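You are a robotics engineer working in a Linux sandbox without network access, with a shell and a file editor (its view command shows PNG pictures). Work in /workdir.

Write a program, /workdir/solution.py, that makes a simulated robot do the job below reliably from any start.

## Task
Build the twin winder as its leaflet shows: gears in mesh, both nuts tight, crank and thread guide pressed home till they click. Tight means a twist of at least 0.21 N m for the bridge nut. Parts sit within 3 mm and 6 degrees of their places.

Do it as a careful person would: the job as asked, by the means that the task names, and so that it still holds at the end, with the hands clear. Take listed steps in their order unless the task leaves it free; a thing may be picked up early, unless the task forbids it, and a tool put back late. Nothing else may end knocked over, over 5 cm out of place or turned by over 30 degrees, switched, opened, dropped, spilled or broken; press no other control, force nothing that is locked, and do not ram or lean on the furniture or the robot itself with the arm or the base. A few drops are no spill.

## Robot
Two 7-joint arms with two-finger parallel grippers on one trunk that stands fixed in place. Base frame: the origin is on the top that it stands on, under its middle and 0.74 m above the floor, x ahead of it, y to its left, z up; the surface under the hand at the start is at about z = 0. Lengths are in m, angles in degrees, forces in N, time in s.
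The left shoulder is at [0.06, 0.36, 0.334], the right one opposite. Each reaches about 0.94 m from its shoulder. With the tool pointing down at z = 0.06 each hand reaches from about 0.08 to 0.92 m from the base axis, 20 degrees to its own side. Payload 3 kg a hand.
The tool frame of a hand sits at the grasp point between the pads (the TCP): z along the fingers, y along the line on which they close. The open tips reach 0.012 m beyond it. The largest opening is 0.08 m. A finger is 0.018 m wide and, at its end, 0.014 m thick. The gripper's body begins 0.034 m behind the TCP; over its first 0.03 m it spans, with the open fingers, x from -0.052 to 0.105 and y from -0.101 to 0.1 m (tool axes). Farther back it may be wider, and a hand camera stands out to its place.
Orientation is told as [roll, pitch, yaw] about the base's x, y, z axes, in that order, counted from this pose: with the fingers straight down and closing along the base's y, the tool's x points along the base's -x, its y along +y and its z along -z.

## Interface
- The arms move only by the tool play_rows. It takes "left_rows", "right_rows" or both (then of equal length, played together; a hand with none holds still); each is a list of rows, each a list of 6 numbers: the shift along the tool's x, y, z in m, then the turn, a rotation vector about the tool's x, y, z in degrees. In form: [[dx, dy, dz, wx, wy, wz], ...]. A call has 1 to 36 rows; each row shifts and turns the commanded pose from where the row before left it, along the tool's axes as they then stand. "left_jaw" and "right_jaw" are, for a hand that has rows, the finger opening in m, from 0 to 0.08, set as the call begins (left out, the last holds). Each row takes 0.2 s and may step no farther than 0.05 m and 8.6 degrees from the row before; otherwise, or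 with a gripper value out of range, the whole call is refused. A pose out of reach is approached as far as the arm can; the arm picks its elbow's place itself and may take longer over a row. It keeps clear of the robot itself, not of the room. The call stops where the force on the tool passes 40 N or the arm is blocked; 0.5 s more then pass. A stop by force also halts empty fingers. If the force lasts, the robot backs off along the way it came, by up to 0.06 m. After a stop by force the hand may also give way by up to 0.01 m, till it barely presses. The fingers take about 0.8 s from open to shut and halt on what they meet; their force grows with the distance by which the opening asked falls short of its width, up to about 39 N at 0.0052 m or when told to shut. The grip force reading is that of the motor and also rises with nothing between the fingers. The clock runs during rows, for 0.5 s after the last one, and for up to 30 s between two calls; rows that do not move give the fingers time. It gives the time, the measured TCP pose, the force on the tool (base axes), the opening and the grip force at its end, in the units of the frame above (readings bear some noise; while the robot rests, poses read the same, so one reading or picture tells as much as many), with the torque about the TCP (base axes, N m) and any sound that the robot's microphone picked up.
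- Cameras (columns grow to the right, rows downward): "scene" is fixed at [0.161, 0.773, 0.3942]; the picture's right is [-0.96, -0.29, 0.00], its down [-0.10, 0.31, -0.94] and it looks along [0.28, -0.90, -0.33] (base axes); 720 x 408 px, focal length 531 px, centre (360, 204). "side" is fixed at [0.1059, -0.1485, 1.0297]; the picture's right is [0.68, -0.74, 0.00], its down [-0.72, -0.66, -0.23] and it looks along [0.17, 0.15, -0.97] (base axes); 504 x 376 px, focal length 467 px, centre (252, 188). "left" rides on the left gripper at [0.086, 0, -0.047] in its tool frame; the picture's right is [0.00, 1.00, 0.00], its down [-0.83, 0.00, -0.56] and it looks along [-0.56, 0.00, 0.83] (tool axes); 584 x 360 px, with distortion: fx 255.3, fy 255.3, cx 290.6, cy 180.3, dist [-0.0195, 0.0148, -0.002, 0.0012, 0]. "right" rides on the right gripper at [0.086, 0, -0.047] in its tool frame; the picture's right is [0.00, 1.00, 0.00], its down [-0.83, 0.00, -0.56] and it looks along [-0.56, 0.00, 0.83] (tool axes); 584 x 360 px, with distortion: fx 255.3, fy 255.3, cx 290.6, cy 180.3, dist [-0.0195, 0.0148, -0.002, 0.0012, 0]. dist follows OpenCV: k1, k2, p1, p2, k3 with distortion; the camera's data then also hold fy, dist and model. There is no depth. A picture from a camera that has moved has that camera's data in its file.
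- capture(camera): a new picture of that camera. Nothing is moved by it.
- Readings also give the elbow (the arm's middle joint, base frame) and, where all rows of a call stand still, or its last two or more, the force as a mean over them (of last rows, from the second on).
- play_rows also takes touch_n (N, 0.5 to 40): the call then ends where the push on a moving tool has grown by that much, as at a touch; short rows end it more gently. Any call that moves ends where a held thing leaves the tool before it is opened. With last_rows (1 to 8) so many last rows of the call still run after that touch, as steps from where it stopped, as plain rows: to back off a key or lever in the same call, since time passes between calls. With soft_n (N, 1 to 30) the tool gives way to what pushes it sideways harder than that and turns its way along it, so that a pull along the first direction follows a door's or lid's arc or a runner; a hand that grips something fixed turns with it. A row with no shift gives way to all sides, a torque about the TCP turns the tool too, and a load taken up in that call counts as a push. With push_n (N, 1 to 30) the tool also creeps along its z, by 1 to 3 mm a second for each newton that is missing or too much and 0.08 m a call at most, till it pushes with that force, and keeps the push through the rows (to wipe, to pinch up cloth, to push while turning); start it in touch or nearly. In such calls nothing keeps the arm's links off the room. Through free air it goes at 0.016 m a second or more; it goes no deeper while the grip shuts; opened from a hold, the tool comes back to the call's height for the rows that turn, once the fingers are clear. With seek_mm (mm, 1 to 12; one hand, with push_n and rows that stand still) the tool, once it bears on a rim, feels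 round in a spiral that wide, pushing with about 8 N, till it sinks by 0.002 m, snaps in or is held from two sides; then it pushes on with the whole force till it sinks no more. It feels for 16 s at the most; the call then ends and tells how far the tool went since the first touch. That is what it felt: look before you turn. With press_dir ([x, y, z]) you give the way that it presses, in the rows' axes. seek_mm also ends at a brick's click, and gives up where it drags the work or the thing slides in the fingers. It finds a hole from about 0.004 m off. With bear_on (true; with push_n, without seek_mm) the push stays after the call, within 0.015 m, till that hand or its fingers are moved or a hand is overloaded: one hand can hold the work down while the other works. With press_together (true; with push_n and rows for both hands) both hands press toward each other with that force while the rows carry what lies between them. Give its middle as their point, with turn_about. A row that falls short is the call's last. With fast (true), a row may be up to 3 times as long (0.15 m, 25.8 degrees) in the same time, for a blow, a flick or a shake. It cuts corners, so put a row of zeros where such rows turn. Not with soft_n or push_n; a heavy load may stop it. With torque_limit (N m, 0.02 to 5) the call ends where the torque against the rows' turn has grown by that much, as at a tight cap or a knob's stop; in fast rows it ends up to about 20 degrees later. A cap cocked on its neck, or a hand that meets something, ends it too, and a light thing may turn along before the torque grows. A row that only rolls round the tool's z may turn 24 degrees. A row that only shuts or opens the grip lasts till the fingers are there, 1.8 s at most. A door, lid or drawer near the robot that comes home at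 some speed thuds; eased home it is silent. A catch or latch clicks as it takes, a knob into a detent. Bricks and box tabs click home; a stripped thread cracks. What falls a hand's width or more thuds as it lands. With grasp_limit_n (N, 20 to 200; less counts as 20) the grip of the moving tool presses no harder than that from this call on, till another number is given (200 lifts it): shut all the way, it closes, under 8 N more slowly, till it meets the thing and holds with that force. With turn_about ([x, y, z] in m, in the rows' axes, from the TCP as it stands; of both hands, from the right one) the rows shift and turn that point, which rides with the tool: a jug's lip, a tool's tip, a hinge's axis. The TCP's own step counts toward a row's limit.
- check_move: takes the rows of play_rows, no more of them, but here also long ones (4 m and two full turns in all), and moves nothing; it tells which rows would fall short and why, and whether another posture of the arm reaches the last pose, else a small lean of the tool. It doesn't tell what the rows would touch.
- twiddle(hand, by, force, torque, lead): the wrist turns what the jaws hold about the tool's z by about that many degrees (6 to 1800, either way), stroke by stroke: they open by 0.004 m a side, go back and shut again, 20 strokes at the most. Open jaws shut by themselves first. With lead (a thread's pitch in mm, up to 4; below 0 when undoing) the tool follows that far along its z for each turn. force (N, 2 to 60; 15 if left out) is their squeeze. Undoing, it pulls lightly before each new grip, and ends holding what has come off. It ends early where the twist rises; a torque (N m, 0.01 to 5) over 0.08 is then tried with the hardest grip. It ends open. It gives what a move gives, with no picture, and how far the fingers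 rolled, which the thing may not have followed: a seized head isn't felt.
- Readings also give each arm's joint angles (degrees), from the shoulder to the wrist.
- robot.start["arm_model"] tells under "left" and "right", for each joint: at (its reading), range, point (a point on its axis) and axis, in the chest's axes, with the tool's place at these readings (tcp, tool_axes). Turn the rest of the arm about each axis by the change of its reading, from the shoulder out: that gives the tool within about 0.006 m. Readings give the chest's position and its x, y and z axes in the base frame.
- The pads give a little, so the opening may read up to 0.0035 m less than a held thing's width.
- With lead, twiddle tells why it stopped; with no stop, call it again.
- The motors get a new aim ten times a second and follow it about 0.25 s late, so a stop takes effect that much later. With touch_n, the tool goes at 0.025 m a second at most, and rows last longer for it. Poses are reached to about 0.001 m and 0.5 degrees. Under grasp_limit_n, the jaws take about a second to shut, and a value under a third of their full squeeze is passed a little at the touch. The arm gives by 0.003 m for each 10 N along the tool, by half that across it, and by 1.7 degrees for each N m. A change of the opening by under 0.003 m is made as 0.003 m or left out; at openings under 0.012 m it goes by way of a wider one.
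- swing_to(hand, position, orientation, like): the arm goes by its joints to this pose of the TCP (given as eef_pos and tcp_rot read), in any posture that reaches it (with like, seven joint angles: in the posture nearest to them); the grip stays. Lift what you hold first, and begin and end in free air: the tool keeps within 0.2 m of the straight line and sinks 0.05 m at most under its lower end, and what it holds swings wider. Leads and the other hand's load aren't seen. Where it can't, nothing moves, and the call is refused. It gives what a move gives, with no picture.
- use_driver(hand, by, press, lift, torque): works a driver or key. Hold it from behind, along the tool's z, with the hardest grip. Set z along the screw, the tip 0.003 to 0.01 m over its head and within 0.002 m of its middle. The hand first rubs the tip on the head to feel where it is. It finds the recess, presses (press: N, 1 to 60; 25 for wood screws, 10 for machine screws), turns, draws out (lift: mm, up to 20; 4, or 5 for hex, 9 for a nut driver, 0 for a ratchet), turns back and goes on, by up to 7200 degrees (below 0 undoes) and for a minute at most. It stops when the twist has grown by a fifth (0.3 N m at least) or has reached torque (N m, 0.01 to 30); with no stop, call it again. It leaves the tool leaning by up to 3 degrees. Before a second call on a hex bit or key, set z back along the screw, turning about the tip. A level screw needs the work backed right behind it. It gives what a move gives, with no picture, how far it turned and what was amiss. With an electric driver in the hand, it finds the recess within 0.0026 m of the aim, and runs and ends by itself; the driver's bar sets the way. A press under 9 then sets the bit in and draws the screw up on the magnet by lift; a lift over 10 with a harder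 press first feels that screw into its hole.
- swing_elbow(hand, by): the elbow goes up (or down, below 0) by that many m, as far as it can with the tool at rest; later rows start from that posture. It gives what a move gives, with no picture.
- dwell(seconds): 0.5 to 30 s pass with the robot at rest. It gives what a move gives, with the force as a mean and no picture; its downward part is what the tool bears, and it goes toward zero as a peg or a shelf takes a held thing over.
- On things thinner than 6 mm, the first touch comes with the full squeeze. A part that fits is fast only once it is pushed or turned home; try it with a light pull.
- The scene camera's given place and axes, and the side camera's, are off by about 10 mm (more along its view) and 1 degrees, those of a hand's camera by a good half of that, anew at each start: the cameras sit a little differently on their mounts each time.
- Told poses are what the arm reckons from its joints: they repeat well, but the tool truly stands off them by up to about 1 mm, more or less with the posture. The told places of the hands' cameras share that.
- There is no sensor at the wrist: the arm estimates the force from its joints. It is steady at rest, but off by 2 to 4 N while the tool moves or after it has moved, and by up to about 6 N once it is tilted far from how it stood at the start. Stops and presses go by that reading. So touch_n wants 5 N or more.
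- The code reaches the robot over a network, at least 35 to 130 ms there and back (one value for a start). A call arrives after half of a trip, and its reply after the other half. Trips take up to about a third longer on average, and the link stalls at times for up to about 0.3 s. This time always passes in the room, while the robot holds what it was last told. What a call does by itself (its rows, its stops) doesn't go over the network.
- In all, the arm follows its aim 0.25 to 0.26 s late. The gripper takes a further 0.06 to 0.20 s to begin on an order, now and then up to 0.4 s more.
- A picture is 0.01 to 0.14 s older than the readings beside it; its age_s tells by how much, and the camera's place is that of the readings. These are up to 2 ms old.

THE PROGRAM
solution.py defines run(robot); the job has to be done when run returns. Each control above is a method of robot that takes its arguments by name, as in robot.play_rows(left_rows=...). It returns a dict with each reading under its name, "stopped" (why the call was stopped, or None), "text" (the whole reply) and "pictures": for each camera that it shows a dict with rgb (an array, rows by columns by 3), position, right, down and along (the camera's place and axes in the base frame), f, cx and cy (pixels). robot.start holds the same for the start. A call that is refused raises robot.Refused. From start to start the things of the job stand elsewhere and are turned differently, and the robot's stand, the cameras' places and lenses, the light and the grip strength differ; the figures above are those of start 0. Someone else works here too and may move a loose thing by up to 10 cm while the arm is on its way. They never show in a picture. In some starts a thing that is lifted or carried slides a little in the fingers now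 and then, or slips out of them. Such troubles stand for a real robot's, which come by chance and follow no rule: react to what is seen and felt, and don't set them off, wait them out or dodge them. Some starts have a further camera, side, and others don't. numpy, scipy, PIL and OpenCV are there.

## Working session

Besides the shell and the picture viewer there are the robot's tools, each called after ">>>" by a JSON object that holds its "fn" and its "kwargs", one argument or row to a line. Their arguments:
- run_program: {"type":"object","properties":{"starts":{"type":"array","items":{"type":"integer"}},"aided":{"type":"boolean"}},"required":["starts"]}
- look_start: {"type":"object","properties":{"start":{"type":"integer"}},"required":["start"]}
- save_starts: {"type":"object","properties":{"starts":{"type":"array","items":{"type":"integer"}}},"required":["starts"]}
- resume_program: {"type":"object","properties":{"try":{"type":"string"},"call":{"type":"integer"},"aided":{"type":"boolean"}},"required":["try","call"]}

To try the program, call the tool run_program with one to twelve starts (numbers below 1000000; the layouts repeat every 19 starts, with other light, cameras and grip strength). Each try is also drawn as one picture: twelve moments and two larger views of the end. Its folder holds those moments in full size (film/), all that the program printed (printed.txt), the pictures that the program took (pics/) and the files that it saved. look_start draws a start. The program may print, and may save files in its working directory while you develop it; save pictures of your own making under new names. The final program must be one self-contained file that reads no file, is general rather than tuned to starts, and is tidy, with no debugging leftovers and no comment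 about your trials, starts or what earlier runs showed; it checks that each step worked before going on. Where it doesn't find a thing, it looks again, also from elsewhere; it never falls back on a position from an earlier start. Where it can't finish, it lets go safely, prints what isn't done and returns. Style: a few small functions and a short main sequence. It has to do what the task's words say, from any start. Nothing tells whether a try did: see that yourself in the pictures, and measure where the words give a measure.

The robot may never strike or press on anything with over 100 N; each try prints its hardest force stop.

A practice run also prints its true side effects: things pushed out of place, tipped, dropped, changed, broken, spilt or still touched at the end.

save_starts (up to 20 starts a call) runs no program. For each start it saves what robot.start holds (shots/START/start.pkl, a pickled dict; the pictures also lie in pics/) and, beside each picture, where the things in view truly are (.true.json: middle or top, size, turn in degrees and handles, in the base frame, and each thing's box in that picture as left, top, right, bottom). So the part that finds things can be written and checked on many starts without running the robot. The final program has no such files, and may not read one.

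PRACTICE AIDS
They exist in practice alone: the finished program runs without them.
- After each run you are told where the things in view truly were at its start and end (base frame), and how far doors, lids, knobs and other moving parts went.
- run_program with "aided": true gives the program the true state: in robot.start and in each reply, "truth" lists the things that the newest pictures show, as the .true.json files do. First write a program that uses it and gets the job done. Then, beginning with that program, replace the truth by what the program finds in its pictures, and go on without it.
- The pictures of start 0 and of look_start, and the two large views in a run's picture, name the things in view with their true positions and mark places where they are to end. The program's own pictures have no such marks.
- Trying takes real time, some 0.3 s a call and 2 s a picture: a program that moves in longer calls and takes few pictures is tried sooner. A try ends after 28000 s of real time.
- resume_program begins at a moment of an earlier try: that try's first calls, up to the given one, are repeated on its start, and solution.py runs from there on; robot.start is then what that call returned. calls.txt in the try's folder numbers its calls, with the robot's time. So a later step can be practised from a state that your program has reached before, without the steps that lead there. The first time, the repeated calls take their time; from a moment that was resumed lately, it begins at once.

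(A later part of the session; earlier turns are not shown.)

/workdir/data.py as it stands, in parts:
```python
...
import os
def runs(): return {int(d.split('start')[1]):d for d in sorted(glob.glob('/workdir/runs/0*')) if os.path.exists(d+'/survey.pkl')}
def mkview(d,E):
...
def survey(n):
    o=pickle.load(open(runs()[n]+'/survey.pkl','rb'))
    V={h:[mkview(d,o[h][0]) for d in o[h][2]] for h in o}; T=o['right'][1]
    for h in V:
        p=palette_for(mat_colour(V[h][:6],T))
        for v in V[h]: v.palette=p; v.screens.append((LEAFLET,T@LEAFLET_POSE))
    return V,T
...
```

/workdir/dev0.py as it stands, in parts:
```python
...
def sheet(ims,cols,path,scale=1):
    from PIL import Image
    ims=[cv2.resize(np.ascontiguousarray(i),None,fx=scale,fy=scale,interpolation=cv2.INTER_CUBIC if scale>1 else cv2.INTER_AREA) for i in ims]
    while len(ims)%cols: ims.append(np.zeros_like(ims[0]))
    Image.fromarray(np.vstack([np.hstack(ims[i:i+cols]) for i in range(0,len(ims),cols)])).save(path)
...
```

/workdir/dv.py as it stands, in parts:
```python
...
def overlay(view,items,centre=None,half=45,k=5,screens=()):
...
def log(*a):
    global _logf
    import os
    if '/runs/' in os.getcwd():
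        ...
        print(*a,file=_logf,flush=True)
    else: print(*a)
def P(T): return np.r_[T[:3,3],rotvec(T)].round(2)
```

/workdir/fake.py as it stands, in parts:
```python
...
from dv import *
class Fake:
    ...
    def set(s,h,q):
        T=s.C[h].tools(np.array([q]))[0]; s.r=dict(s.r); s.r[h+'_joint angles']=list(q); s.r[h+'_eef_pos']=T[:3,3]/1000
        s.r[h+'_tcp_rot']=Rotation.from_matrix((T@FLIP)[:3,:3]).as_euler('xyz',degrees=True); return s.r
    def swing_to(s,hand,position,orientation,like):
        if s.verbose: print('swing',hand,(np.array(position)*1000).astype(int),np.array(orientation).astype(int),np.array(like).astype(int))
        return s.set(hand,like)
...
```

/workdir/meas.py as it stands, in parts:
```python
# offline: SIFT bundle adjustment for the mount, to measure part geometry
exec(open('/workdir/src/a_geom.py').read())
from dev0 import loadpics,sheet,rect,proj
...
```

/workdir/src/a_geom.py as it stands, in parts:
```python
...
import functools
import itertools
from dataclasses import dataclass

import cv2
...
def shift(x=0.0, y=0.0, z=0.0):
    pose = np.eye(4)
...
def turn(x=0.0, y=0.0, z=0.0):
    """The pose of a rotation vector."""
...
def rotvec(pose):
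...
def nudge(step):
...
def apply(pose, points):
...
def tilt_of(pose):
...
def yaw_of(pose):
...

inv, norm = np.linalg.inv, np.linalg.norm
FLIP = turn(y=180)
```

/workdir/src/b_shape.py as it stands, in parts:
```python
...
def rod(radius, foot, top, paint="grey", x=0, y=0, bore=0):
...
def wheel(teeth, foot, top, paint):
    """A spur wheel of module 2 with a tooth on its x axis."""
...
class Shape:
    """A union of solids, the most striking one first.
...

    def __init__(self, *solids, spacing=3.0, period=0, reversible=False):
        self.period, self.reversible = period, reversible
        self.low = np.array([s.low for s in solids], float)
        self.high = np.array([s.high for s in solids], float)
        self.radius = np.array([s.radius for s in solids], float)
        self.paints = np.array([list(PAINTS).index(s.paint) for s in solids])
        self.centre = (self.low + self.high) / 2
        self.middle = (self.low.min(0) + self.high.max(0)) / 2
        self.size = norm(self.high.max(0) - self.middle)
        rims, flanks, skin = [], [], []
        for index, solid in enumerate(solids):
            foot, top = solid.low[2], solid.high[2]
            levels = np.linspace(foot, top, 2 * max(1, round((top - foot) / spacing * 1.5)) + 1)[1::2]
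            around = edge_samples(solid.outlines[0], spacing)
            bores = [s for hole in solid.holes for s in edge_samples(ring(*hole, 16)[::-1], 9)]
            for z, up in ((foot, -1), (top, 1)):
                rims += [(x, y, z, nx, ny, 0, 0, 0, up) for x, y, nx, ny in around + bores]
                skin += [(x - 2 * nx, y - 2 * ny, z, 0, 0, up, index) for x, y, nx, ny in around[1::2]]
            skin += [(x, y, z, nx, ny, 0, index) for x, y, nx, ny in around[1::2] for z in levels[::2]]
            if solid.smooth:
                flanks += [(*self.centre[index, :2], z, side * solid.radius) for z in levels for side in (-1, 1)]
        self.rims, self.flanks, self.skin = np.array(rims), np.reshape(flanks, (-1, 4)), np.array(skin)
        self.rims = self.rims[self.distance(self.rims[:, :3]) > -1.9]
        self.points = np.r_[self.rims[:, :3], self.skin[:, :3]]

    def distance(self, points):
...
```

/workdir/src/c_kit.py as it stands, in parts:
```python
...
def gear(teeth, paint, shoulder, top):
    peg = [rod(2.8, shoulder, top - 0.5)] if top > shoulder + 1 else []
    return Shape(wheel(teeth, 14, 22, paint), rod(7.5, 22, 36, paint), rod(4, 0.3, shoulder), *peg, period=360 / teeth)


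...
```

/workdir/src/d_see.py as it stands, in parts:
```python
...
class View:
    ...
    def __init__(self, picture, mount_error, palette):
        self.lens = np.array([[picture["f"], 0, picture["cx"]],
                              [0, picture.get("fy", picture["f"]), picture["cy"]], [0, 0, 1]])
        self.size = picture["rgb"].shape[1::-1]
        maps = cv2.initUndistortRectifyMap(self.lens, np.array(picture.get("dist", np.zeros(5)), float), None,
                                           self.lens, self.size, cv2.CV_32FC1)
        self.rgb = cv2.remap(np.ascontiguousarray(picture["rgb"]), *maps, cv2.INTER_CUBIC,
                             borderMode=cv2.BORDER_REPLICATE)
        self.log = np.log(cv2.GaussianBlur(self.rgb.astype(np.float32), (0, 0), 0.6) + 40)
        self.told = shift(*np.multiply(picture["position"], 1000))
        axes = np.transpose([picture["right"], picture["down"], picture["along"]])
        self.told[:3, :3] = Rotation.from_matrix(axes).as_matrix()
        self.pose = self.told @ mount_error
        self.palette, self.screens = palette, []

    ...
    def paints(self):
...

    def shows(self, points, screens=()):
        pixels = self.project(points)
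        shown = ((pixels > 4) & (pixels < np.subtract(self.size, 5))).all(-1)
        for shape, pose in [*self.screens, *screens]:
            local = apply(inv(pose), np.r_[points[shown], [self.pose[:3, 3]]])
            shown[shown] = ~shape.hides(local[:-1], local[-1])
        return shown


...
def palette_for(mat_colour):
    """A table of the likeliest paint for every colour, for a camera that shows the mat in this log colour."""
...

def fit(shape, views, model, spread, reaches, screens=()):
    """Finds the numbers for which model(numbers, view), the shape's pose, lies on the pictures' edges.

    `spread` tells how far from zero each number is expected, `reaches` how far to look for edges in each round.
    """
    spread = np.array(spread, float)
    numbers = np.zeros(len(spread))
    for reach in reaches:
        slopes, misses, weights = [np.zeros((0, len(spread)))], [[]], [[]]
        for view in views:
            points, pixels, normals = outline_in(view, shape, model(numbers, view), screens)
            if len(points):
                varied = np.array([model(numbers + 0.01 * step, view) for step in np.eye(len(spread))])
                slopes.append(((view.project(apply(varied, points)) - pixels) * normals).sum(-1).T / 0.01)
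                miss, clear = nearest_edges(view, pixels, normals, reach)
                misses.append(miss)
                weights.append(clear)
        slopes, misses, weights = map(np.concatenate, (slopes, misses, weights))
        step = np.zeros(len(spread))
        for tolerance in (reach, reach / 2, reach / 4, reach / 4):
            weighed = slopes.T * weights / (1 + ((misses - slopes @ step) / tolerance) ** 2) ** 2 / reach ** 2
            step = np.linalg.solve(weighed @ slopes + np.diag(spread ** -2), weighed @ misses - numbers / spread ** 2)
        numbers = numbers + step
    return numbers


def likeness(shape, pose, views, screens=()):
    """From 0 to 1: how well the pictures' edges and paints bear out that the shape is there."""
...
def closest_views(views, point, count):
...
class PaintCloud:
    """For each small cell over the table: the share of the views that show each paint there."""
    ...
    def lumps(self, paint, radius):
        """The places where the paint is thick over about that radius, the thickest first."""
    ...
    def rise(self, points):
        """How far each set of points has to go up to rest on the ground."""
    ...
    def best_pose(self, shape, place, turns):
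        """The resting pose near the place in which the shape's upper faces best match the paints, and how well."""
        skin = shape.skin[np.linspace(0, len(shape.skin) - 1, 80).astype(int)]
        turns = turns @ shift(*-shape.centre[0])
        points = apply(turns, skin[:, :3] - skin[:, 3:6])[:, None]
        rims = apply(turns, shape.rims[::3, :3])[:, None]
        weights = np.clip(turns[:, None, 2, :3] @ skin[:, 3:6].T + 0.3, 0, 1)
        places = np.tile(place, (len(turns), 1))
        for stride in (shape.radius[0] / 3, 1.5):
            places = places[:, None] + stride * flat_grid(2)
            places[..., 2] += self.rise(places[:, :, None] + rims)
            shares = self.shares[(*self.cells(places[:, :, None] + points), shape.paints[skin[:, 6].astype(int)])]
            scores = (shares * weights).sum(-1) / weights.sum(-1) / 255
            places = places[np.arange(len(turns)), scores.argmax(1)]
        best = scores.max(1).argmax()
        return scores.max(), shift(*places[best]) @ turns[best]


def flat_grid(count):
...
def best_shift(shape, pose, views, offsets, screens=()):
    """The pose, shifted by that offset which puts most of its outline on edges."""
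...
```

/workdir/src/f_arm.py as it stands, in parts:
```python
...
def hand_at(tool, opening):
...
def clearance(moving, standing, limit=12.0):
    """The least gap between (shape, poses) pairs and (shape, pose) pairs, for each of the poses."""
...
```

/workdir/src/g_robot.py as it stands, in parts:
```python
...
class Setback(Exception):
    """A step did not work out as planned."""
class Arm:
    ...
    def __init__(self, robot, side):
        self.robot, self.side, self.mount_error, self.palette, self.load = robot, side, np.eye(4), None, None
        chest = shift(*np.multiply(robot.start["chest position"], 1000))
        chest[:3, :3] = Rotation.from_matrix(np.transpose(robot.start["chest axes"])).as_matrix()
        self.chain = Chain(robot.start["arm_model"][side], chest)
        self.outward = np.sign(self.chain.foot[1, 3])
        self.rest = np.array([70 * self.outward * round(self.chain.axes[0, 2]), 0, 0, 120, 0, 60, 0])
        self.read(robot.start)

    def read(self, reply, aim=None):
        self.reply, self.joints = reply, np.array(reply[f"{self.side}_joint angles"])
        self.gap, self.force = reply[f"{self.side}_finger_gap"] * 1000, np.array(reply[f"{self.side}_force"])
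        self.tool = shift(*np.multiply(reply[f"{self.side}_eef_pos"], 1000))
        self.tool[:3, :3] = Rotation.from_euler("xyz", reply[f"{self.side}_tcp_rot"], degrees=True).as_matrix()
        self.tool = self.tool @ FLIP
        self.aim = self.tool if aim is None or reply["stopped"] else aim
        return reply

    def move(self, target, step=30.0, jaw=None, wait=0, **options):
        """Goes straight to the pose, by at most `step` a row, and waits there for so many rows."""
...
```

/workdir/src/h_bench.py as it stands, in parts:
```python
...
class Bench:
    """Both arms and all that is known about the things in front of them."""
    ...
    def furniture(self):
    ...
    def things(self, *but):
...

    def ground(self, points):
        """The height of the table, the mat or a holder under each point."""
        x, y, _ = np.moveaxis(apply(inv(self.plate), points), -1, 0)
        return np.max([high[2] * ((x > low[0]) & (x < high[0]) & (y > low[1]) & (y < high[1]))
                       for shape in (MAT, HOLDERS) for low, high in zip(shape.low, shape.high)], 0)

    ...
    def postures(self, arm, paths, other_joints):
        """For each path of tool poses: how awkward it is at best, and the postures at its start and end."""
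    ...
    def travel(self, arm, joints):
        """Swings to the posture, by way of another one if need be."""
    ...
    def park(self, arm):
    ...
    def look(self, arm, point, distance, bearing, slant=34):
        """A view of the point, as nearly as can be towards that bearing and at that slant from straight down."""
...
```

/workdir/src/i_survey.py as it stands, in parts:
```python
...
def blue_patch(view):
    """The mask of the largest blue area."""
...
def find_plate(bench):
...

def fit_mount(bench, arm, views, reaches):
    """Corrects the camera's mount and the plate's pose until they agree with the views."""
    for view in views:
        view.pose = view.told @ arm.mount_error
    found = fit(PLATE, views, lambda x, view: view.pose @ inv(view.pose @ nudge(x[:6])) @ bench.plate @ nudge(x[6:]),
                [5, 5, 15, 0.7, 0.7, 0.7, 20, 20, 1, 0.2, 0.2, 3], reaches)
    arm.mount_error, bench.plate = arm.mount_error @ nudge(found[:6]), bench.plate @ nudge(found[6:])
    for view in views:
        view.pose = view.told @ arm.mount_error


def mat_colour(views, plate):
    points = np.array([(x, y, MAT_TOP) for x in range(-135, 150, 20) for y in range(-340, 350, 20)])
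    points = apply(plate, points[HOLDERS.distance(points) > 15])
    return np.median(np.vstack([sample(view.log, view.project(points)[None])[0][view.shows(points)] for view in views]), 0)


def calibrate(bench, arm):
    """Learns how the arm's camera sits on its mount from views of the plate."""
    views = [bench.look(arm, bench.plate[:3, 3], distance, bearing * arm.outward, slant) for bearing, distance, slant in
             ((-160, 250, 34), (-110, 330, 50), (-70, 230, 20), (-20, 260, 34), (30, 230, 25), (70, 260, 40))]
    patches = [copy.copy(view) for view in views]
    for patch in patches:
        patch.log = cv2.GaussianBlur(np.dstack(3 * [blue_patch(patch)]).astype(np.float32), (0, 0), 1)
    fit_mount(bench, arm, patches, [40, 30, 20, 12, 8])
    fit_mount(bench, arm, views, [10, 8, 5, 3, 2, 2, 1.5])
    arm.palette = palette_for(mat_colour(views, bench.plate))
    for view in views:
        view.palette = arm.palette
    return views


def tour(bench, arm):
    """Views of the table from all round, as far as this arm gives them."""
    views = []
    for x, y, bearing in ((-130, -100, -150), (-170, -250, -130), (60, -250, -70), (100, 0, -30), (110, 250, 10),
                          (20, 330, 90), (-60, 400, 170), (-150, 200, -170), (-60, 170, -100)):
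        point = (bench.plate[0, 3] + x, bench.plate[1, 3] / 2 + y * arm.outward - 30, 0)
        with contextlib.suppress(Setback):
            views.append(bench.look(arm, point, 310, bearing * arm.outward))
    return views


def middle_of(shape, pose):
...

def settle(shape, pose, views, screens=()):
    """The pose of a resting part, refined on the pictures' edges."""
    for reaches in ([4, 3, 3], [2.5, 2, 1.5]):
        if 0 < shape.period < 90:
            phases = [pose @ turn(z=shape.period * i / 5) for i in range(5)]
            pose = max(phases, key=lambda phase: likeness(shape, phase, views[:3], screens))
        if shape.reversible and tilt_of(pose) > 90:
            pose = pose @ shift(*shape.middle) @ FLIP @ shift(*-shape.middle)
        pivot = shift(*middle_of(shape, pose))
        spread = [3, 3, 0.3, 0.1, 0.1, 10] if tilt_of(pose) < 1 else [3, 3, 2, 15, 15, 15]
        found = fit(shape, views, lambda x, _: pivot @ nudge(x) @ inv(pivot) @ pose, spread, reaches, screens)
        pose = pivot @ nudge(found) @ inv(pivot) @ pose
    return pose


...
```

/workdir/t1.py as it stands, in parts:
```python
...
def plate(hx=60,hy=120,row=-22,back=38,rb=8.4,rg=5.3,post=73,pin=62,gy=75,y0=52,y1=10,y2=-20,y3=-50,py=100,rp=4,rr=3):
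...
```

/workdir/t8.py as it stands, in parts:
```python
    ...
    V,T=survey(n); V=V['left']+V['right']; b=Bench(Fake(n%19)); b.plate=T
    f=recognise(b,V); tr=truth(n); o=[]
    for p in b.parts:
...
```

View /workdir/v/a.png

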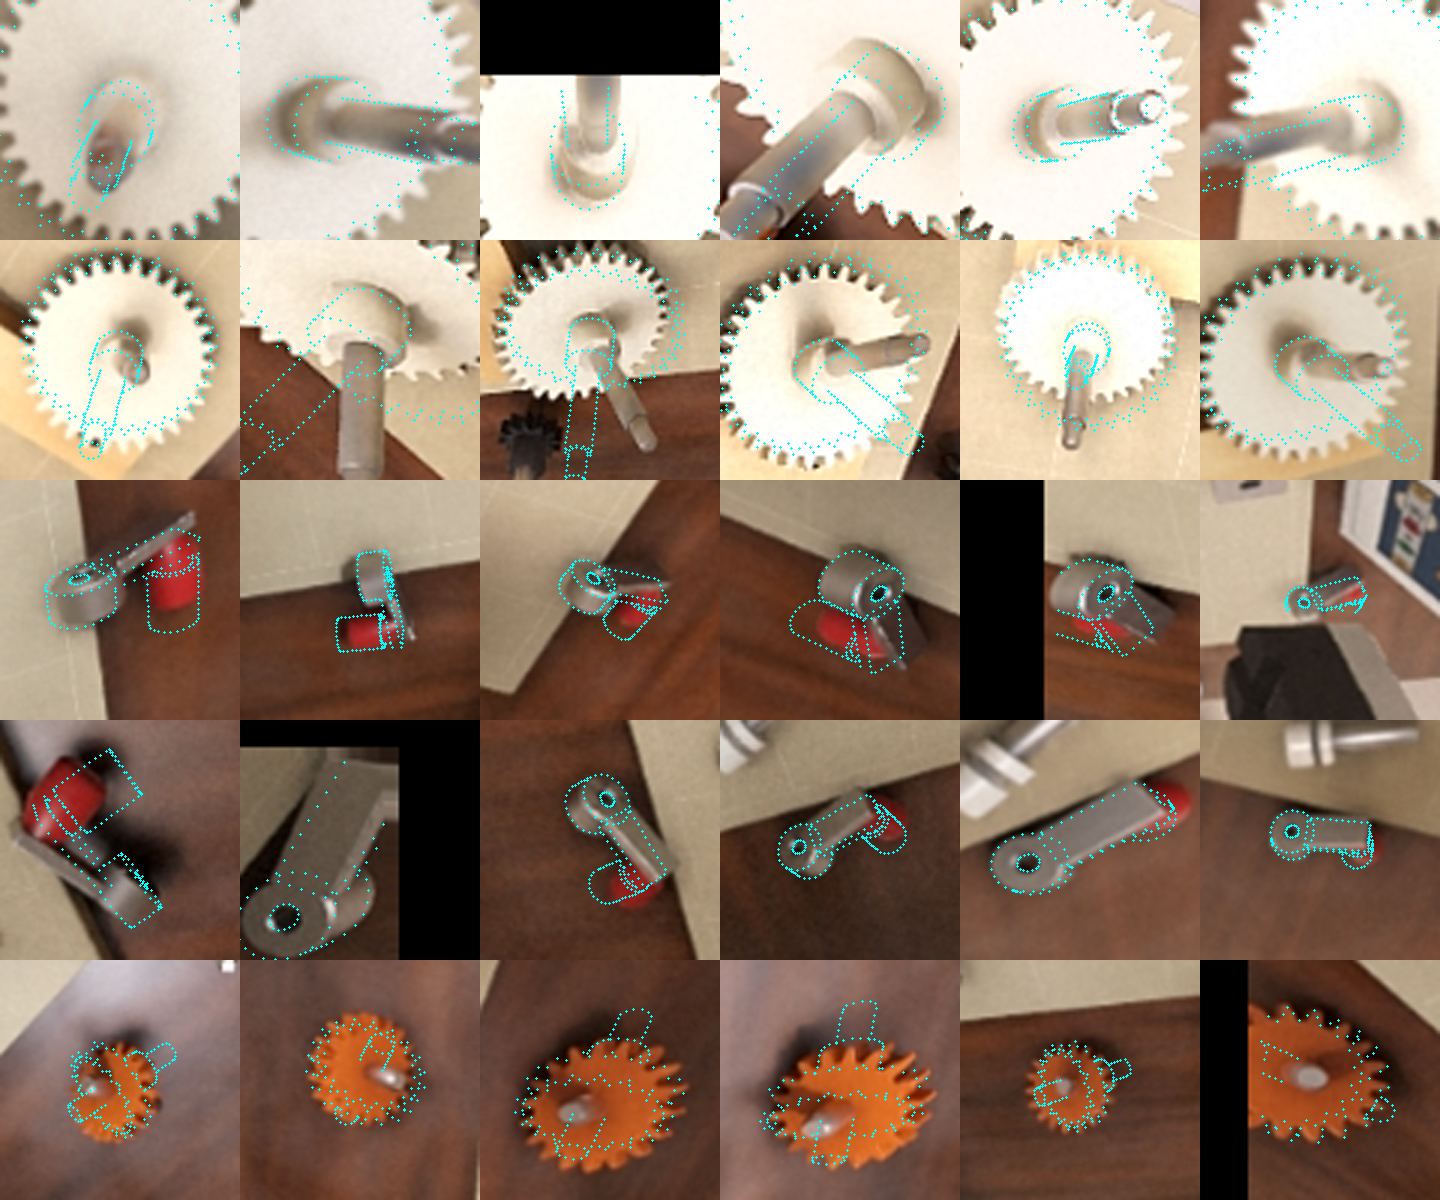

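```bash
cd /workdir && python3 - <<'EOF'
s=open('src/d_see.py').read()
s=s.replace('''    def shows(self''','''    def blurred(self, image=None):
        """This view with its picture, or another in its place, blurred enough to smooth a gear's teeth."""
        view = copy.copy(self)
        view.log = cv2.GaussianBlur(self.log if image is None else image, (0, 0), 1.6)
        return view

    def shows(self''')
s=s.replace("for stride in (shape.radius[0] / 3, 1.5):","for stride in (4.5, 1.5) if shape.radius[0] < 20 else (22, 6, 1.5):")
open('src/d_see.py','w').write(s)
s=open('src/b_shape.py').read()
s=s.replace("period=0, reversible=False):\n        self.period, self.reversible = period, reversible","period=0, reversible=False, toothless=None):\n        self.period, self.reversible, self.toothless = period, reversible, toothless or self")
s=s.replace("self.points = np.r_[self.rims[:, :3], self.skin[:, :3]]","self.points = np.r_[self.rims[:, :3], self.skin[:, :3], self.centre]")
open('src/b_shape.py','w').write(s)
s=open('src/c_kit.py').read()
s=s.replace('''    peg = [rod(2.8, shoulder, top - 0.5)] if top > shoulder + 1 else []
    return Shape(wheel(teeth, 14, 22, paint), rod(7.5, 22, 36, paint), rod(4, 0.3, shoulder), *peg, period=360 / teeth)''','''    axle = [rod(7.5, 22, 36, paint), rod(4, 0.3, shoulder), *[rod(2.8, shoulder, top - 0.5)] * (top > shoulder + 1)]
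    return Shape(wheel(teeth, 14, 22, paint), *axle, period=360 / teeth,
                 toothless=Shape(rod(teeth, 14, 22, paint), *axle))''')
open('src/c_kit.py','w').write(s)
s=open('src/i_survey.py').read()
s=s.replace('''    patches = [copy.copy(view) for view in views]
    for patch in patches:
        patch.log = cv2.GaussianBlur(np.dstack(3 * [blue_patch(patch)]).astype(np.float32), (0, 0), 1)
''','''    patches = [view.blurred(np.dstack(3 * [blue_patch(view)]).astype(np.float32)) for view in views]
''')
s=s[:s.index('def settle(')]+'''def refit(shape, pose, views, reaches, screens):
    pivot = shift(*middle_of(shape, pose))
    spread = [4, 4, 0.3, 0.1, 0.1, 10] if tilt_of(pose) < 1 else [4, 4, 3, 15, 15, 15]
    found = fit(shape, views, lambda x, _: pivot @ nudge(x) @ inv(pivot) @ pose, spread, reaches, screens)
    return pivot @ nudge(found) @ inv(pivot) @ pose


def settle(shape, pose, views, screens):
    """A resting part's pose, refined on the pictures' edges, after its likeness."""
    if shape.toothless is not shape:
        phases = [pose @ turn(z=shape.period * i / 4) for i in range(4)]
        pose = max(phases, key=lambda phase: likeness(shape, phase, views[:3], screens))
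    if shape.reversible and tilt_of(pose) > 90:
        pose = pose @ shift(*shape.middle) @ FLIP @ shift(*-shape.middle)
    pose = refit(shape, pose, views, [3, 2.5, 2, 1.5], screens)
    return likeness(shape, pose, views, screens), pose


def shake_down(shape, pose, views, screens, tries):
    """The best pose that the part settles to from this one and from some near it."""
    random, blurred = np.random.default_rng(0), [view.blurred() for view in views]
    best = settle(shape, pose, views, screens)
    for shake in random.normal(0, [2, 2, 1, 12, 12, 20], (tries, 6)) * (np.arange(tries) > 0)[:, None]:
        pivot = shift(*apply(best[1], shape.centre)[0])
        pose = refit(shape.toothless, pivot @ nudge(shake) @ inv(pivot) @ best[1], blurred, [10, 8, 6, 4], screens)
        best = max(best, settle(shape, pose, views, screens), key=first)
        if best[0] > 0.7:
            break
    return best


def turns_at(shape, tilt):
    """Sets of ways in which the shape may lie at this tilt, each set going once round the vertical."""
    yaws = range(0, 360 if tilt % 180 or shape.period > 90 else 1, 15 if shape.size < 100 else 4)
    rolls = range(0, 360 if tilt % 180 and shape.period > 90 else 1, 90)
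    return [np.array([turn(z=yaw) @ turn(y=tilt) @ turn(z=roll) for yaw in yaws]) for roll in rolls]


def sightings(bench, shape, cloud, views, tilts):
    """For each lump of its paint that nothing known explains: how well the shape fits there, and its pose."""
    for place in cloud.lumps(shape.paints[0], min(shape.radius[0], 25)):
        close, known = closest_views(views, place, 6), bench.around(place, 70)
        if len(close) < 2 or place[2] > 60 or bench.around(place, 2):
            continue
        guesses = [cloud.best_pose(shape, place, turns) for tilt in tilts for turns in turns_at(shape, tilt)]
        found = []
        for _, pose in sorted((guess for guess in guesses if guess[0] > 0.22), key=first)[-3:]:
            offsets = 1.5 * flat_grid(6)
            offsets[:, 2] = cloud.rise(apply(pose, shape.rims[:, :3]) + offsets[:, None])
            found.append(shake_down(shape, best_shift(shape.toothless, pose, close, offsets, known), close, known, 1))
        if found:
            score, pose = max(found, key=first)
            yield shake_down(shape, pose, close, known, 10) if 0.33 < score < 0.7 and any(tilts) else (score, pose)


def recognise(bench, views):
    """Finds the parts whose poses are not known: those that stand upright first, as most do."""
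    cloud, found = PaintCloud(views, bench.ground), []
    for tilts, least in (([0], 0.6), ([25, 45, 70, 90, 105, 120, 145, 180], 0.48)):
        for shape in dict.fromkeys(part.shape for part in bench.parts if part.pose is None):
            found += [(*sighting, shape) for sighting in sightings(bench, shape, cloud, views, tilts)]
        for score, pose, shape in sorted(found, key=first, reverse=True):
            missing = [part for part in bench.parts if part.pose is None and part.shape is shape]
            if missing and score > least and clearance([(shape, pose[None])], bench.things()[3:])[0] > -3:
                missing[0].pose = pose; missing[0].score = score
    return found
'''
open('src/i_survey.py','w').write(s)
s=open('src/h_bench.py').read()
s=s.replace('''    def ground(self''','''    def around(self, point, radius, *but):
        """What stands on the table or the mat within that radius of the point."""
        return [(shape, pose) for shape, pose in self.things(*but)[1:] + self.furniture()[1:5]
                if shape.distance(apply(inv(pose), point[None]))[0] < radius]

    def ground(self''')
open('src/h_bench.py','w').write(s)
s=open('src/a_geom.py').read()
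s=s.replace("inv, norm = np.linalg.inv, np.linalg.norm","inv, norm, first = np.linalg.inv, np.linalg.norm, operator.itemgetter(0)").replace("import itertools\n","import itertools\nimport operator\n")
open('src/a_geom.py','w').write(s)
s=open('t8.py').read()
s=s.replace("    f=recognise(b,V)","    bar=b.parts[10]; bar.score,bar.pose=settle(bar.shape,T@shift(125,0,19),closest_views(V,(T@shift(125,0,19))[:3,3],6),[])\n    f=recognise(b,V)")
open('t8.py','w').write(s)
EOF
export OMP_NUM_THREADS=1 OPENBLAS_NUM_THREADS=1; python3 t8.py 0 1 2 3 4 5 6 7 & python3 t8.py 8 9 10 11 12 13 14; wait
```

```text
8 38 nut t0 s0.81; guide t67 s0.77; crank t91 s0.73 | false 0.34
0 43 nut t0 s0.67; guide t85 s0.72; green bobbin d1.9 t36/36 s0.75; crank t90 s0.69 | false 0.4
1 31 nut t0 s0.73; guide t71 s0.70; crank t89 s0.71 | false 0.44
9 38 nut t0 s0.78; guide t85 s0.75; crank t50 s0.76 | false 0
2 32 nut t0 s0.83; guide t86 s0.74; crank t90 s0.74 | false 0.49
3 37 nut t0 s0.70; guide t83 s0.62; crank t87 s0.61 | false 0.31
10 75 spacer d0.3 t0/0 s0.51; nut t0 s0.68; nut d3.9 t1/0 s0.50; guide t84 s0.71; red reel d1.9 t0/0 s0.60; red bobbin d4.1 t1/0 s0.60; crank t90 s0.68 | false 0.29
4 43 nut t0 s0.70; guide t89 s0.64; green bobbin d4.0 t30/32 s0.76; crank t92 s0.66 | false 0.31
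11 38 bush d1.1 t95/90 s0.63; nut t0 s0.76; guide t83 s0.70; red reel d1.6 t89/90 s0.77; crank t91 s0.71 | false 0.47
5 37 nut t0 s0.78; guide t84 s0.69; green reel d1.9 t89/90 s0.79; crank t91 s0.70 | false 0.42
12 48 nut t0 s0.76; guide t83 s0.69; red reel d1.8 t90/90 s0.72; crank t50 s0.53 | false 0.59
6 63 nut t0 s0.75; guide t67 s0.69; red reel d1.7 t89/90 s0.72; crank t89 s0.71 | false 0.47
13 92 bush d1.8 t0/0 s0.83; nut t0 s0.82; guide t84 s0.68; red reel d1.6 t91/90 s0.78; crank t91 s0.70 | false 0.47
7 78 nut t0 s0.75; guide t84 s0.68; crank t117 s0.69 | false 0.47
14 41 idler gear d14.2 t47/121 s0.52; nut t0 s0.73; guide t81 s0.74; crank t95 s0.70 | false 0.19
```

```bash
cd /workdir && cat > t10.py <<'EOF'
from data import *
from fake import Fake
for n,h in((10,'right'),(6,'right'),(1,'right'),(7,'left')):
    V,T=survey(n); b=Bench(Fake(n%19)); o=pickle.load(open(runs()[n]+'/survey.pkl','rb'))
    arm=b.arms[SIDES.index(h)]; arm.mount_error,b.plate=o[h][:2]; print(n,h,P(arm.mount_error),P(b.plate))
    for v in V[h][:6]: print('  ',round(likeness(PLATE,b.plate,[v]),2),fit(PLATE,[v],lambda x,v:b.plate@nudge(x),[2,2,2,.3,.3,.3],[4,3,2,1.5]))
    for i in range(2): fit_mount(b,arm,V[h],[5,3,2,2,1.5]); print(P(arm.mount_error),P(b.plate))
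    print(np.array([norm(fit(PLATE,[v],lambda x,v:b.plate@nudge(x),[2,2,2,.1,.1,.1],[4,3,2,1.5])[:3]) for v in V[h]]))
EOF
python3 t10.py
```

```text
10 right [-2.89 -3.28 -8.18 -0.14  0.73 -0.99] [340.83 -19.66  -0.48   0.21  -0.17   0.7 ]
   0.62 [-0.15  0.19 -0.14 -0.02 -0.03  0.02]
   0.72 [ 0.38 -0.26 -1.48 -0.09 -0.08 -0.22]
   0.68 [-0.18 -0.05 -0.34  0.23  0.09  0.05]
   0.64 [ 0.03  0.26 -0.22  0.06 -0.01  0.02]
   0.63 [-0.07 -0.12  0.03 -0.01 -0.06 -0.02]
   0.55 [ 0.32 -0.08 -0.03 -0.02 -0.05 -0.02]
[-1.39 -3.17 -8.14 -0.07  0.41 -0.4 ] [340.95 -19.58  -1.01   0.29  -0.31   0.03]
[-1.38 -3.27 -8.01 -0.07  0.41 -0.4 ] [340.97 -19.57  -1.21   0.3   -0.37   0.02]
[0.33 1.1  0.55 0.11 0.39 0.35 0.52 0.6  0.79 0.39 0.49 0.   0.67 0.12 1.38]
6 right [-4.58 -0.32 -1.81 -0.23 -0.15  1.16] [339.75 -20.05   0.58   0.01   0.    -0.52]
   0.62 [ 0.08 -0.17  0.13  0.01 -0.01 -0.06]
   0.75 [-0.2   0.01 -0.51 -0.09  0.01  0.02]
   0.64 [ 0.04  0.37  0.02  0.09 -0.03  0.04]
   0.63 [ 0.27 -0.13  0.15  0.01  0.04  0.09]
   0.59 [-0.07  0.28 -0.54  0.04  0.04 -0.06]
   0.52 [ 0.03 -0.11 -0.36 -0.11  0.05  0.04]
[-5.51 -0.59 -1.18 -0.21  0.07  0.83] [339.69 -20.03  -0.17  -0.02  -0.01  -0.12]
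[-5.48 -0.68 -0.98 -0.2   0.07  0.84] [339.68 -20.03  -0.42  -0.04  -0.01  -0.13]
[0.31 0.86 0.22 0.39 0.64 0.39 0.25 0.45 0.36 0.51 1.6  0.   0.92 0.08 0.87]
1 right [-2.82  0.25 -0.84  0.52  0.36 -0.69] [290.48 -68.87   0.03   0.05  -0.16   0.33]
   0.65 [-0.05 -0.15 -0.1   0.05 -0.03 -0.02]
   0.63 [ 0.09  0.25 -0.06  0.04 -0.1  -0.03]
   0.66 [-0.13 -0.01 -0.18  0.14  0.06  0.02]
   0.62 [ 0.08  0.09  0.26  0.11  0.04 -0.01]
   0.59 [-0.13 -0.04  0.15  0.02  0.07 -0.02]
   0.68 [0.08 0.07 0.02 0.02 0.   0.03]
[-2.36  0.25 -0.91  0.53  0.26 -0.44] [290.47 -68.86   0.03   0.03  -0.17   0.06]
[-2.35  0.25 -0.9   0.53  0.26 -0.44] [290.47 -68.87   0.02   0.03  -0.18   0.06]
[0.23 0.37 0.2  0.25 0.13 0.15 0.56 0.28 0.26 0.21 0.39 0.42 0.26 1.   0.19]
7 left [ 2.68  0.5   3.85 -0.59  0.5   0.34] [339.48  30.42   0.54   0.08   0.     0.31]
   0.62 [ 0.02 -0.03 -0.03  0.02 -0.05  0.01]
   0.63 [-0.14 -0.16 -0.13  0.02 -0.01 -0.09]
   0.59 [ 0.    0.09  0.05 -0.07 -0.02  0.04]
   0.6 [-0.14  0.25  0.13 -0.07  0.11 -0.04]
   0.53 [ 0.06 -0.04  0.11  0.05  0.01 -0.01]
   0.68 [-0.03 -0.02 -0.25  0.06  0.01 -0.  ]
[ 3.26  0.2   4.52 -0.58  0.35  0.6 ] [339.41  30.33  -0.11   0.12  -0.01   0.  ]
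[ 3.24  0.13  4.68 -0.57  0.35  0.6 ] [339.4   30.33  -0.29   0.12  -0.02   0.01]
[0.17 0.6  0.27 0.17 0.11 0.39 0.22 0.   0.3  0.88 0.29 0.65 0.22 0.48 0.34]
```

```bash
cd /workdir && python3 - <<'EOF'
s=open('src/d_see.py').read()
s=s.replace("def fit(shape, views, model, spread, reaches, screens=()):","def fit(shape, views, model, spread, reaches, screens=(), start=0.0):").replace("    numbers = np.zeros(len(spread))\n","    numbers = np.zeros(len(spread)) + start\n")
open('src/d_see.py','w').write(s)
s=open('src/i_survey.py').read()
s=s[:s.index('def fit_mount(')]+s[s.index('def mat_colour('):s.index('def calibrate(')]+'''def calibrate(bench, arm):
    """Learns from views of the plate how the arm's camera sits on its mount and how it shows colours."""
    def plate_as_seen(x, view):
        return view.told @ inv(view.told @ nudge(x[:6])) @ level @ nudge(x[6:])

    looks = ((-170, 250, 34), (-140, 200, 10), (-110, 330, 58), (-80, 240, 34), (-50, 190, 8), (-10, 320, 55),
             (25, 200, 12), (70, 250, 34))
    views = [bench.look(arm, bench.plate[:3, 3], distance, bearing * arm.outward, slant) for bearing, distance, slant in looks]
    level = shift(*bench.plate[:2, 3]) @ turn(z=yaw_of(bench.plate))
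    patches = [view.blurred(np.dstack(3 * [blue_patch(view)]).astype(np.float32)) for view in views if view.pose[2, 2] > -0.92]
    spread = [5, 5, 15, 0.7, 0.7, 0.7, 20, 20, 0.3, 0.05, 0.05, 3]
    found = fit(PLATE, patches, plate_as_seen, spread, [40, 30, 20, 12, 8])
    found = fit(PLATE, views, plate_as_seen, spread, [10, 8, 6, 5, 4, 3, 3, 2, 2, 2], start=found)
    arm.mount_error, bench.plate = nudge(found[:6]), level @ nudge(found[6:])
    arm.palette = palette_for(mat_colour(views, bench.plate))
    for view in views:
        view.pose, view.palette = view.told @ arm.mount_error, arm.palette
    return views


'''+s[s.index('def tour('):]
s+='''

def survey(bench):
    find_plate(bench)
    views = []
    for arm in bench.arms:
        bench.park(arm.other)
        views += calibrate(bench, arm) + tour(bench, arm)
    bar = next(part for part in bench.parts if part.kind == "bar")
    sleepers = bench.plate @ shift(125, 0, 19)
    score, pose = settle(bar.shape, sleepers, closest_views(views, sleepers[:3, 3], 6), [])
    bar.pose = pose if score > 0.6 else None
    recognise(bench, views)
    return views
'''
open('src/i_survey.py','w').write(s)
EOF
cat > src/j_hold.py <<'EOF'

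# ---------------------------------------------------------------- taking hold of a part

HOVER = 175
# Where a part can be held: x and z of the pads' middle, and its width there. The first is the hold for fitting it.
HOLDS = {"bush": [(0, 18, 16), (0, 0.5, 16)], "big gear": [(0, 49, 8)], "spindle gear": [(0, 33, 15), (0, 4, 8)],
         "idler gear": [(0, 33, 15), (0, 4, 8)], "spacer": [(0, 24, 18), (0, 4, 18)], "bar": [(0, 8, 32)],
         "nut": [(0, 13, 29.4)], "guide": [(0, 46, 18), (0, 22, 10)], "crank": [(-2, 10, 20), (30, 21, 14.6)],
         **{f"{colour} reel": [(0, 38, 31), (0, 13, 30)] for colour in ("red", "green")},
         **{f"{colour} bobbin": [(0, 11, 25)] for colour in ("red", "green")}}


@dataclass(eq=False)
class Grasp:
    """The tool's pose in the part's frame. `lean` is its angle to the part's axis."""
    tool: np.ndarray
    width: float
    hold: int
    lean: int


def grasps_of(part):
    level = np.degrees(np.arctan2(part.pose[2, 1], part.pose[2, 0])) if part.shape.period < 90 else 0
    spins = (90, -90) if part.kind == "bar" else level + np.arange(0, 360, 15)
    return [Grasp(shift(x, 0, z) @ turn(z=spin) @ turn(y=lean) @ FLIP @ shift(z=-depth), width, hold, lean)
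            for hold, (x, z, width) in enumerate(HOLDS[part.kind]) for spin in spins
            for lean in range(-135, 136, 15) if (abs(lean) >= 45 if hold else abs(lean) <= 45)
            for depth in ((3, 6, 8) if lean else (3,))]


def hovering(tools):
    tools = tools.copy()
    tools[..., 2, 3] = np.maximum(tools[..., 2, 3], HOVER)
    return tools


def tightness(bench, tools, opening, *but):
    """How awkward it is for the hand to be at each of the poses, for lack of room."""
    room = clearance(hand_at(tools, opening), bench.things(*but)[1:] + bench.furniture()[1:], 8.0)
    floor = clearance(hand_at(tools, opening), [(TABLE, np.eye(4)), (MAT, bench.plate)], 2.0)
    return np.where(np.minimum(room, floor) > 0.8, (8 - room) ** 2 / 20, np.inf)


def seatings(part, seat, grasp_tool):
    """The tool poses with the part on its seat, turned in all the ways that look the same."""
    return np.array([seat @ turn(z=spin) @ grasp_tool for spin in np.arange(0, 359, part.shape.period or 15)])


def plan_seating(bench, arm, part, seat, grasp):
    """The cost of the best way to bring the part so held to its seat, the tool's pose there and the posture above."""
    tools = seatings(part, seat, grasp.tool)
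    costs, joints, _ = bench.postures(arm, np.stack([hovering(tools), tools], 1), arm.other.rest)
    costs += tightness(bench, shift(z=3) @ tools, grasp.width + 6, part)
    return costs.min(), tools[costs.argmin()], joints[costs.argmin()]


def plan_pick(bench, part, seat):
    """The best arm, grasp, opening and posture to pick the part up for this seat."""
    grasps = [grasp for grasp in grasps_of(part) if tilt_of(part.pose @ grasp.tool) > 125]
    options = []
    for width, spare in itertools.product({grasp.width for grasp in grasps}, (14, 7)):
        alike = [grasp for grasp in grasps if grasp.width == width]
        tools = part.pose @ np.array([grasp.tool for grasp in alike])
        costs = np.maximum(*(tightness(bench, tools @ shift(z=-back), width + spare, part) for back in (0, 25)))
        costs[clearance(hand_at(tools, width + 5), [(part.shape, part.pose)], 2.0) < 0.5] = np.inf
        costs += ((180 - tilt_of(tools)) / 35) ** 2 + (tools[:, 2, 1] * 3) ** 2 + 7 / spare
        options += [(cost + 4 * grasp.hold, grasp, width + spare) for cost, grasp in zip(costs, alike) if cost < 20]
    if not options:
        raise Setback(f"no room to take the {part.kind}")
    options = sorted({id(option[1]): option for option in sorted(options, key=first, reverse=True)}.values(), key=first)[:200]
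    tools = part.pose @ np.array([grasp.tool for _, grasp, _ in options])
    plans, seatings_seen = [], {}
    for arm in bench.arms:
        strains, joints, _ = bench.postures(arm, np.stack([hovering(tools @ shift(z=-40)), tools], 1), arm.other.rest)
        plans += [(cost + strain + 0.3 * (abs(arm.joints - arm.rest).max() < 5), arm, grasp, opening, posture)
                  for (cost, grasp, opening), strain, posture in zip(options, strains, joints)]
    best = (np.inf,)
    for cost, arm, grasp, *rest in sorted(plans, key=first):
        if cost >= best[0]:
            break
        key = arm, grasp.lean, grasp if part.shape.period > 90 else round(grasp.tool[2, 3])
        if not grasp.hold and key not in seatings_seen:
            seatings_seen[key] = plan_seating(bench, arm, part, seat, grasp)[0] + (grasp.lean / 20) ** 2
        best = min(best, (cost + (0 if grasp.hold else seatings_seen[key]), arm, grasp, *rest), key=first)
    if best[0] == np.inf:
        raise Setback(f"the {part.kind} is out of reach")
    log("pick", part.kind, P(part.pose), round(best[0], 1), best[1].side, best[2].hold, best[2].lean, best[3], best[4].round())
    return best[1:]


def locate(bench, part, views):
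    """Refines the part's pose in new views, and forgets it if they don't show the part there."""
    screens = bench.around(part.pose[:3, 3], 120, part)
    pose = best_shift(part.shape, part.pose, views, flat_grid(4), screens)
    score, pose = settle(part.shape, pose, views, screens)
    log("  locate", round(score, 2), (pose - part.pose)[:3, 3], rotvec(inv(part.pose) @ pose))
    part.pose = pose if score > 0.4 else None
    if part.pose is None:
        raise Setback(f"the {part.kind} is not where it was")


def check_hold(arm):
    if arm.gap < arm.grasp.width - 5:
        raise Setback(f"the {arm.load.kind} is not in the fingers")


def take(bench, arm, part, grasp, opening):
    """From some way off: looks, comes in and closes the fingers on the part."""
    views = [bench.view(arm)]
    wanted = part.pose @ grasp.tool
    locate(bench, part, views)
    arm.move(part.pose @ grasp.tool @ shift(z=-40), jaw=opening)
    locate(bench, part, [*views, bench.view(arm)])
    arm.move(part.pose @ grasp.tool @ shift(z=-30))
    if arm.move(part.pose @ grasp.tool, step=10, touch_n=9)["stopped"]:
        raise Setback(f"the fingers met something beside the {part.kind}")
    arm.move(arm.aim, jaw=0)
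    arm.load, arm.grasp, part.in_hand = part, grasp, inv(arm.tool) @ part.pose
    check_hold(arm)


def pick(bench, part, seat):
    arm, grasp, opening, joints = plan_pick(bench, part, seat)
    bench.park(arm.other)
    bench.travel(arm, joints)
    take(bench, arm, part, grasp, opening)
    part.pose = None
    arm.move(hovering(arm.aim), step=20)
    check_hold(arm)
    return arm
EOF
cat > harness.py <<'EOF'
"dev only: logging robot proxy, checkpoints, survey cache"
from dv import *
import os,re
class Proxy:
    def __init__(s,r): s._r=r; s.start=r.start; s.Refused=r.Refused; s.n=0; s.quiet=False
    def __getattr__(s,k):
        f=getattr(s._r,k)
        def g(**a):
            s.n+=1
            try: r=f(**a)
            except s.Refused as e: log(f'    #{s.n} {k} REFUSED',e); raise
            if k=='capture': log(f'    #{s.n} capture',a['camera']); return r
            h=a.get('hand') or ('left' if 'left_rows' in a else 'right')
            o={x:(round(y,4) if isinstance(y,float) else y) for x,y in a.items() if x not in('hand','position','orientation','like',h+'_rows')}
            extra=' | '.join(l for l in r['text'].split('\n') if not re.match(r'(time|left_|right_|chest )',l))
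            log(f"    #{s.n} t{r['time']} {k[:5]} {h[0]}",o or '',np.multiply(r[h+'_eef_pos'],1000),'F',r[h+'_force'],'gap',round(r[h+'_finger_gap']*1000,1),extra[:400])
            s.last=r
            return r
        return g
def startno(): return int(re.search(r'start(\d+)',os.getcwd()).group(1))
def state(b):
    return dict(model=b.robot.start['arm_model'],plate=b.plate,n=b.robot.n,
      parts=[{k:v for k,v in vars(p).items() if k!='shape'} for p in b.parts],
      arms=[{k:(b.parts.index(v) if k=='load' and v else v) for k,v in vars(a).items() if k not in('robot','other','chain','reply')} for a in b.arms])
def restore(b,s,full=True):
    b.plate=s['plate']
    for p,d in zip(b.parts,s['parts']): vars(p).update(d)
    for a,d in zip(b.arms,s['arms']):
        if full:
            vars(a).update(d); a.load=None if d['load'] is None else b.parts[d['load']]
        else: a.mount_error,a.palette=d['mount_error'],d['palette']
def checkpoint(b,name=''):
    pickle.dump(state(b),open(f'ck_{b.robot.n}.pkl','wb')); log('== CHECKPOINT',b.robot.n,name)
def begin(robot,resume=None):
    r=Proxy(robot)
    if resume:
        s=pickle.load(open(f'/workdir/runs/{resume[0]}/ck_{resume[1]}.pkl','rb'))
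        base=pickle.load(open('/workdir/cache/start%d.pkl'%startno(),'rb'))
        r.start={**base,**{k:v for k,v in robot.start.items()}}; r.n=s['n']; b=Bench(r); restore(b,s); return b
    os.makedirs('/workdir/cache',exist_ok=True)
    pickle.dump({k:v for k,v in robot.start.items() if k!='pictures'},open('/workdir/cache/start%d.pkl'%startno(),'wb'))
    b=Bench(r); f='/workdir/cache/survey%d.pkl'%startno()
    if os.path.exists(f): restore(b,pickle.load(open(f,'rb')),False)
    else:
        V=survey(b); pickle.dump(state(b),open(f,'wb'))
        pickle.dump({a.side:(a.mount_error,b.plate,[dict(rgb=x.rgb,lens=x.lens,told=x.told,screens=[p for s,p in x.screens if s is not LEAFLET]) for x in V if x.palette is a.palette]) for a in b.arms},open('survey.pkl','wb'))
        for a in b.arms: log(P(a.mount_error))
        log('plate',P(b.plate))
    for p in b.parts: log('part',p.kind,None if p.pose is None else P(p.pose),round(getattr(p,'score',0),2))
    return b
EOF
cat > solution.py <<'EOF'
import sys
sys.path.insert(0,'/workdir')
from harness import *
def measure(b,arm,tag):
    v=b.view(arm); part=arm.load; held=arm.tool@part.in_hand
    x=fit(part.shape,[v],lambda x,v:arm.tool@nudge(x)@part.in_hand,[5,2,5,.3,5,5],[5,4,3,2,2])
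    y=fit(part.shape,[v],lambda x,v:arm.tool@nudge(x)@part.in_hand,[5,2,5,.01,.01,5],[5,4,3,2,2])
    p=fit(PLATE,[v],lambda x,v:b.plate@nudge(x),[2,2,2,.05,.05,.2],[4,3,2,2],[(part.shape,held)]+b.things()[3:])
    log('  measure',tag,'hand',x,y[:3],'plate',p)
    sheet([overlay(v,[(part.shape,arm.tool@nudge(x)@part.in_hand),(PLATE,b.plate@nudge(p))],k=2)],1,f'm{b.robot.n}.png')
    return p
def put(b,arm,seat,entry):
    part=arm.load
    c,tool,q=plan_seating(b,arm,part,seat,arm.grasp); log('put',c,P(tool),q)
    b.travel(arm,q); measure(b,arm,'hover')
    pose=tool@inv(arm.grasp.tool); tool=pose@inv(part.in_hand)
    arm.move(shift(z=entry+5)@tool); p=measure(b,arm,'above'); checkpoint(b,'above '+part.kind)
    tool=shift(*p[:2])@tool
    arm.move(shift(z=entry+2)@tool)
    arm.move(shift(z=-5)@tool,step=2,touch_n=7)
    log('  z',(arm.tool@part.in_hand)[2,3],'seat',seat[2,3])
    if (arm.tool@part.in_hand)[2,3]>seat[2,3]+5:
        arm.move(arm.aim,wait=3,push_n=10,seek_mm=3)
        log('  z',(arm.tool@part.in_hand)[2,3],(arm.tool-tool)[:2,3])
    arm.move(arm.aim,jaw=arm.grasp.width+7)
    arm.load=None; part.pose=pose; part.fitted=True
    arm.move(shift(z=50)@arm.aim); v=b.view(arm)
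    x=fit(part.shape,[v],lambda x,v:pose@nudge(x),[.3,.3,4,.1,.1,5],[6,4,3,2,2],b.things(part))
    log('  seated',x); sheet([overlay(v,[(part.shape,pose@nudge(x))],k=2,screens=b.things(part))],1,f'm{b.robot.n}.png')
    arm.move(hovering(arm.aim)); checkpoint(b,'done '+part.kind)
def run(robot):
    b=begin(robot)
    for y in GEAR_YS:
        part=next(p for p in b.parts if p.kind=='bush' and not p.fitted)
        seat=b.plate@shift(GEAR_ROW,y,14)
        put(b,pick(b,part,seat),seat,10)
EOF
cat > t11.py <<'EOF'
from fake import *
SEAT={'bush':(-22,-50,14),'big gear':(-22,52,18),'spindle gear':(-22,-50,18),'idler gear':(-22,-20,18),'spacer':(-22,-100,24),'bar':(-22,0,56),'nut':(-22,-100,64),'guide':(38,75,12),'red reel':(38,10,24),'green reel':(38,-50,24),'red bobbin':(-22,10,67),'green bobbin':(-22,-50,67),'crank':(-22,52,88)}
for n in map(int,sys.argv[1:]):
    b=Bench(Fake(n)); b.plate,F=pickle.load(open(f'v/found{n}.pkl','rb')); print('start',n); t=time.time()
    for p,(_,q) in zip(b.parts,F): p.pose=q
    for p in b.parts:
        try: plan_pick(b,p,b.plate@shift(*SEAT[p.kind]))
        except Setback as e: print('FAIL',e,P(p.pose))
        p.pose=None
    print(time.time()-t)
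EOF
python3 t11.py 2
```

```text
start 2
pick bush [297.06 148.24   8.86  -0.     0.     0.  ] 1.9 right 0 15 30 [ 65.  23.   0. 109.   0.  63.   0.]
pick bush [ 424.99 -142.07    8.8    -0.     -0.      0.  ] 2.1 right 0 15 30 [ 28.   3.  -0. 139.   8.  52.  19.]
pick bush [484.35 203.79   8.8   -0.    -0.     0.  ] 2.1 right 0 15 30 [ 59.  41.  -2.  80. -14.  65. -62.]
pick bush [243.9   44.51   8.84   0.    -0.     0.  ] 2.1 right 0 15 30 [ 63.   5.  -0. 136.   9.  53.  21.]
pick big gear [162.96 228.25  -0.1    0.02   0.04   5.33] 1.7 right 0 -15 22 [ 73.  15.   7. 130.  11.  22. -32.]
pick spindle gear [383.02 317.96   9.01   0.01   0.    22.59] 1.0 right 0 0 29 [ 64.  46.   0.  72.   0.  62. -55.]
pick idler gear [139.81 128.35  -0.1   -0.     0.01   4.38] 1.6 right 0 -15 29 [  78.   13.    1.  124.    4.   57. -168.]
pick spindle gear [452.19 285.82   8.78   0.    -0.    19.68] 0.9 left 0 0 29 [  11.   -9.    0.  156.    0.   33. -117.]
pick spacer [212.05 -36.93   8.96  -0.01   0.    -0.01] 0.8 left 0 0 32 [ 69.  -5.  -0. 151.   0.  34.  28.]
pick spacer [ 261.02 -184.97    8.87    0.      0.      0.  ] 0.6 left 0 0 32 [ 70.  17.   0. 120.  -0.  42. -43.]
FAIL no room to take the bar [464.87 -20.16  19.67  -0.    -0.06  -0.04]
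pick nut [ 418.04 -241.2     8.97    0.      0.      0.  ] 0.6 left 0 0 43.4 [ 59.  36.   0.  90.  -0.  54. -37.]
pick nut [ 356.04 -213.27    8.99    0.     -0.      0.  ] 0.6 left 0 0 43.4 [ 63.  27.   0. 105.  -0.  48.  18.]
pick guide [ 461.32 -368.34   15.97  -15.43   85.02   16.25] 4.8 right 1 -75 24 [  1.   0.   0. 143.  -5.  48. -15.]
pick red reel [ 249.95 -315.41    8.91   -0.01    0.      0.  ] 1.6 left 0 -15 45 [  69.   41.    2.   82.   14.   64. -118.]
pick green reel [ 320.15 -371.29    8.79   -0.02    0.01    0.01] 0.7 left 0 0 45 [70. 53.  0. 60. -0. 67. 26.]
pick red bobbin [ 295.27 -250.25    8.83   -0.      0.      0.02] 1.5 left 0 15 39 [65. 37.  1. 87.  9. 69. 32.]
FAIL the green bobbin is out of reach [ 185.99 -281.3     6.4   -47.99    2.17  173.15]
pick crank [ 430.17 -367.68   19.42   38.13 -107.3  -110.2 ] 7.7 right 1 -90 21.6 [ -57.  -41.   65.  165.   58.   48. -168.]
48.28236246109009
```

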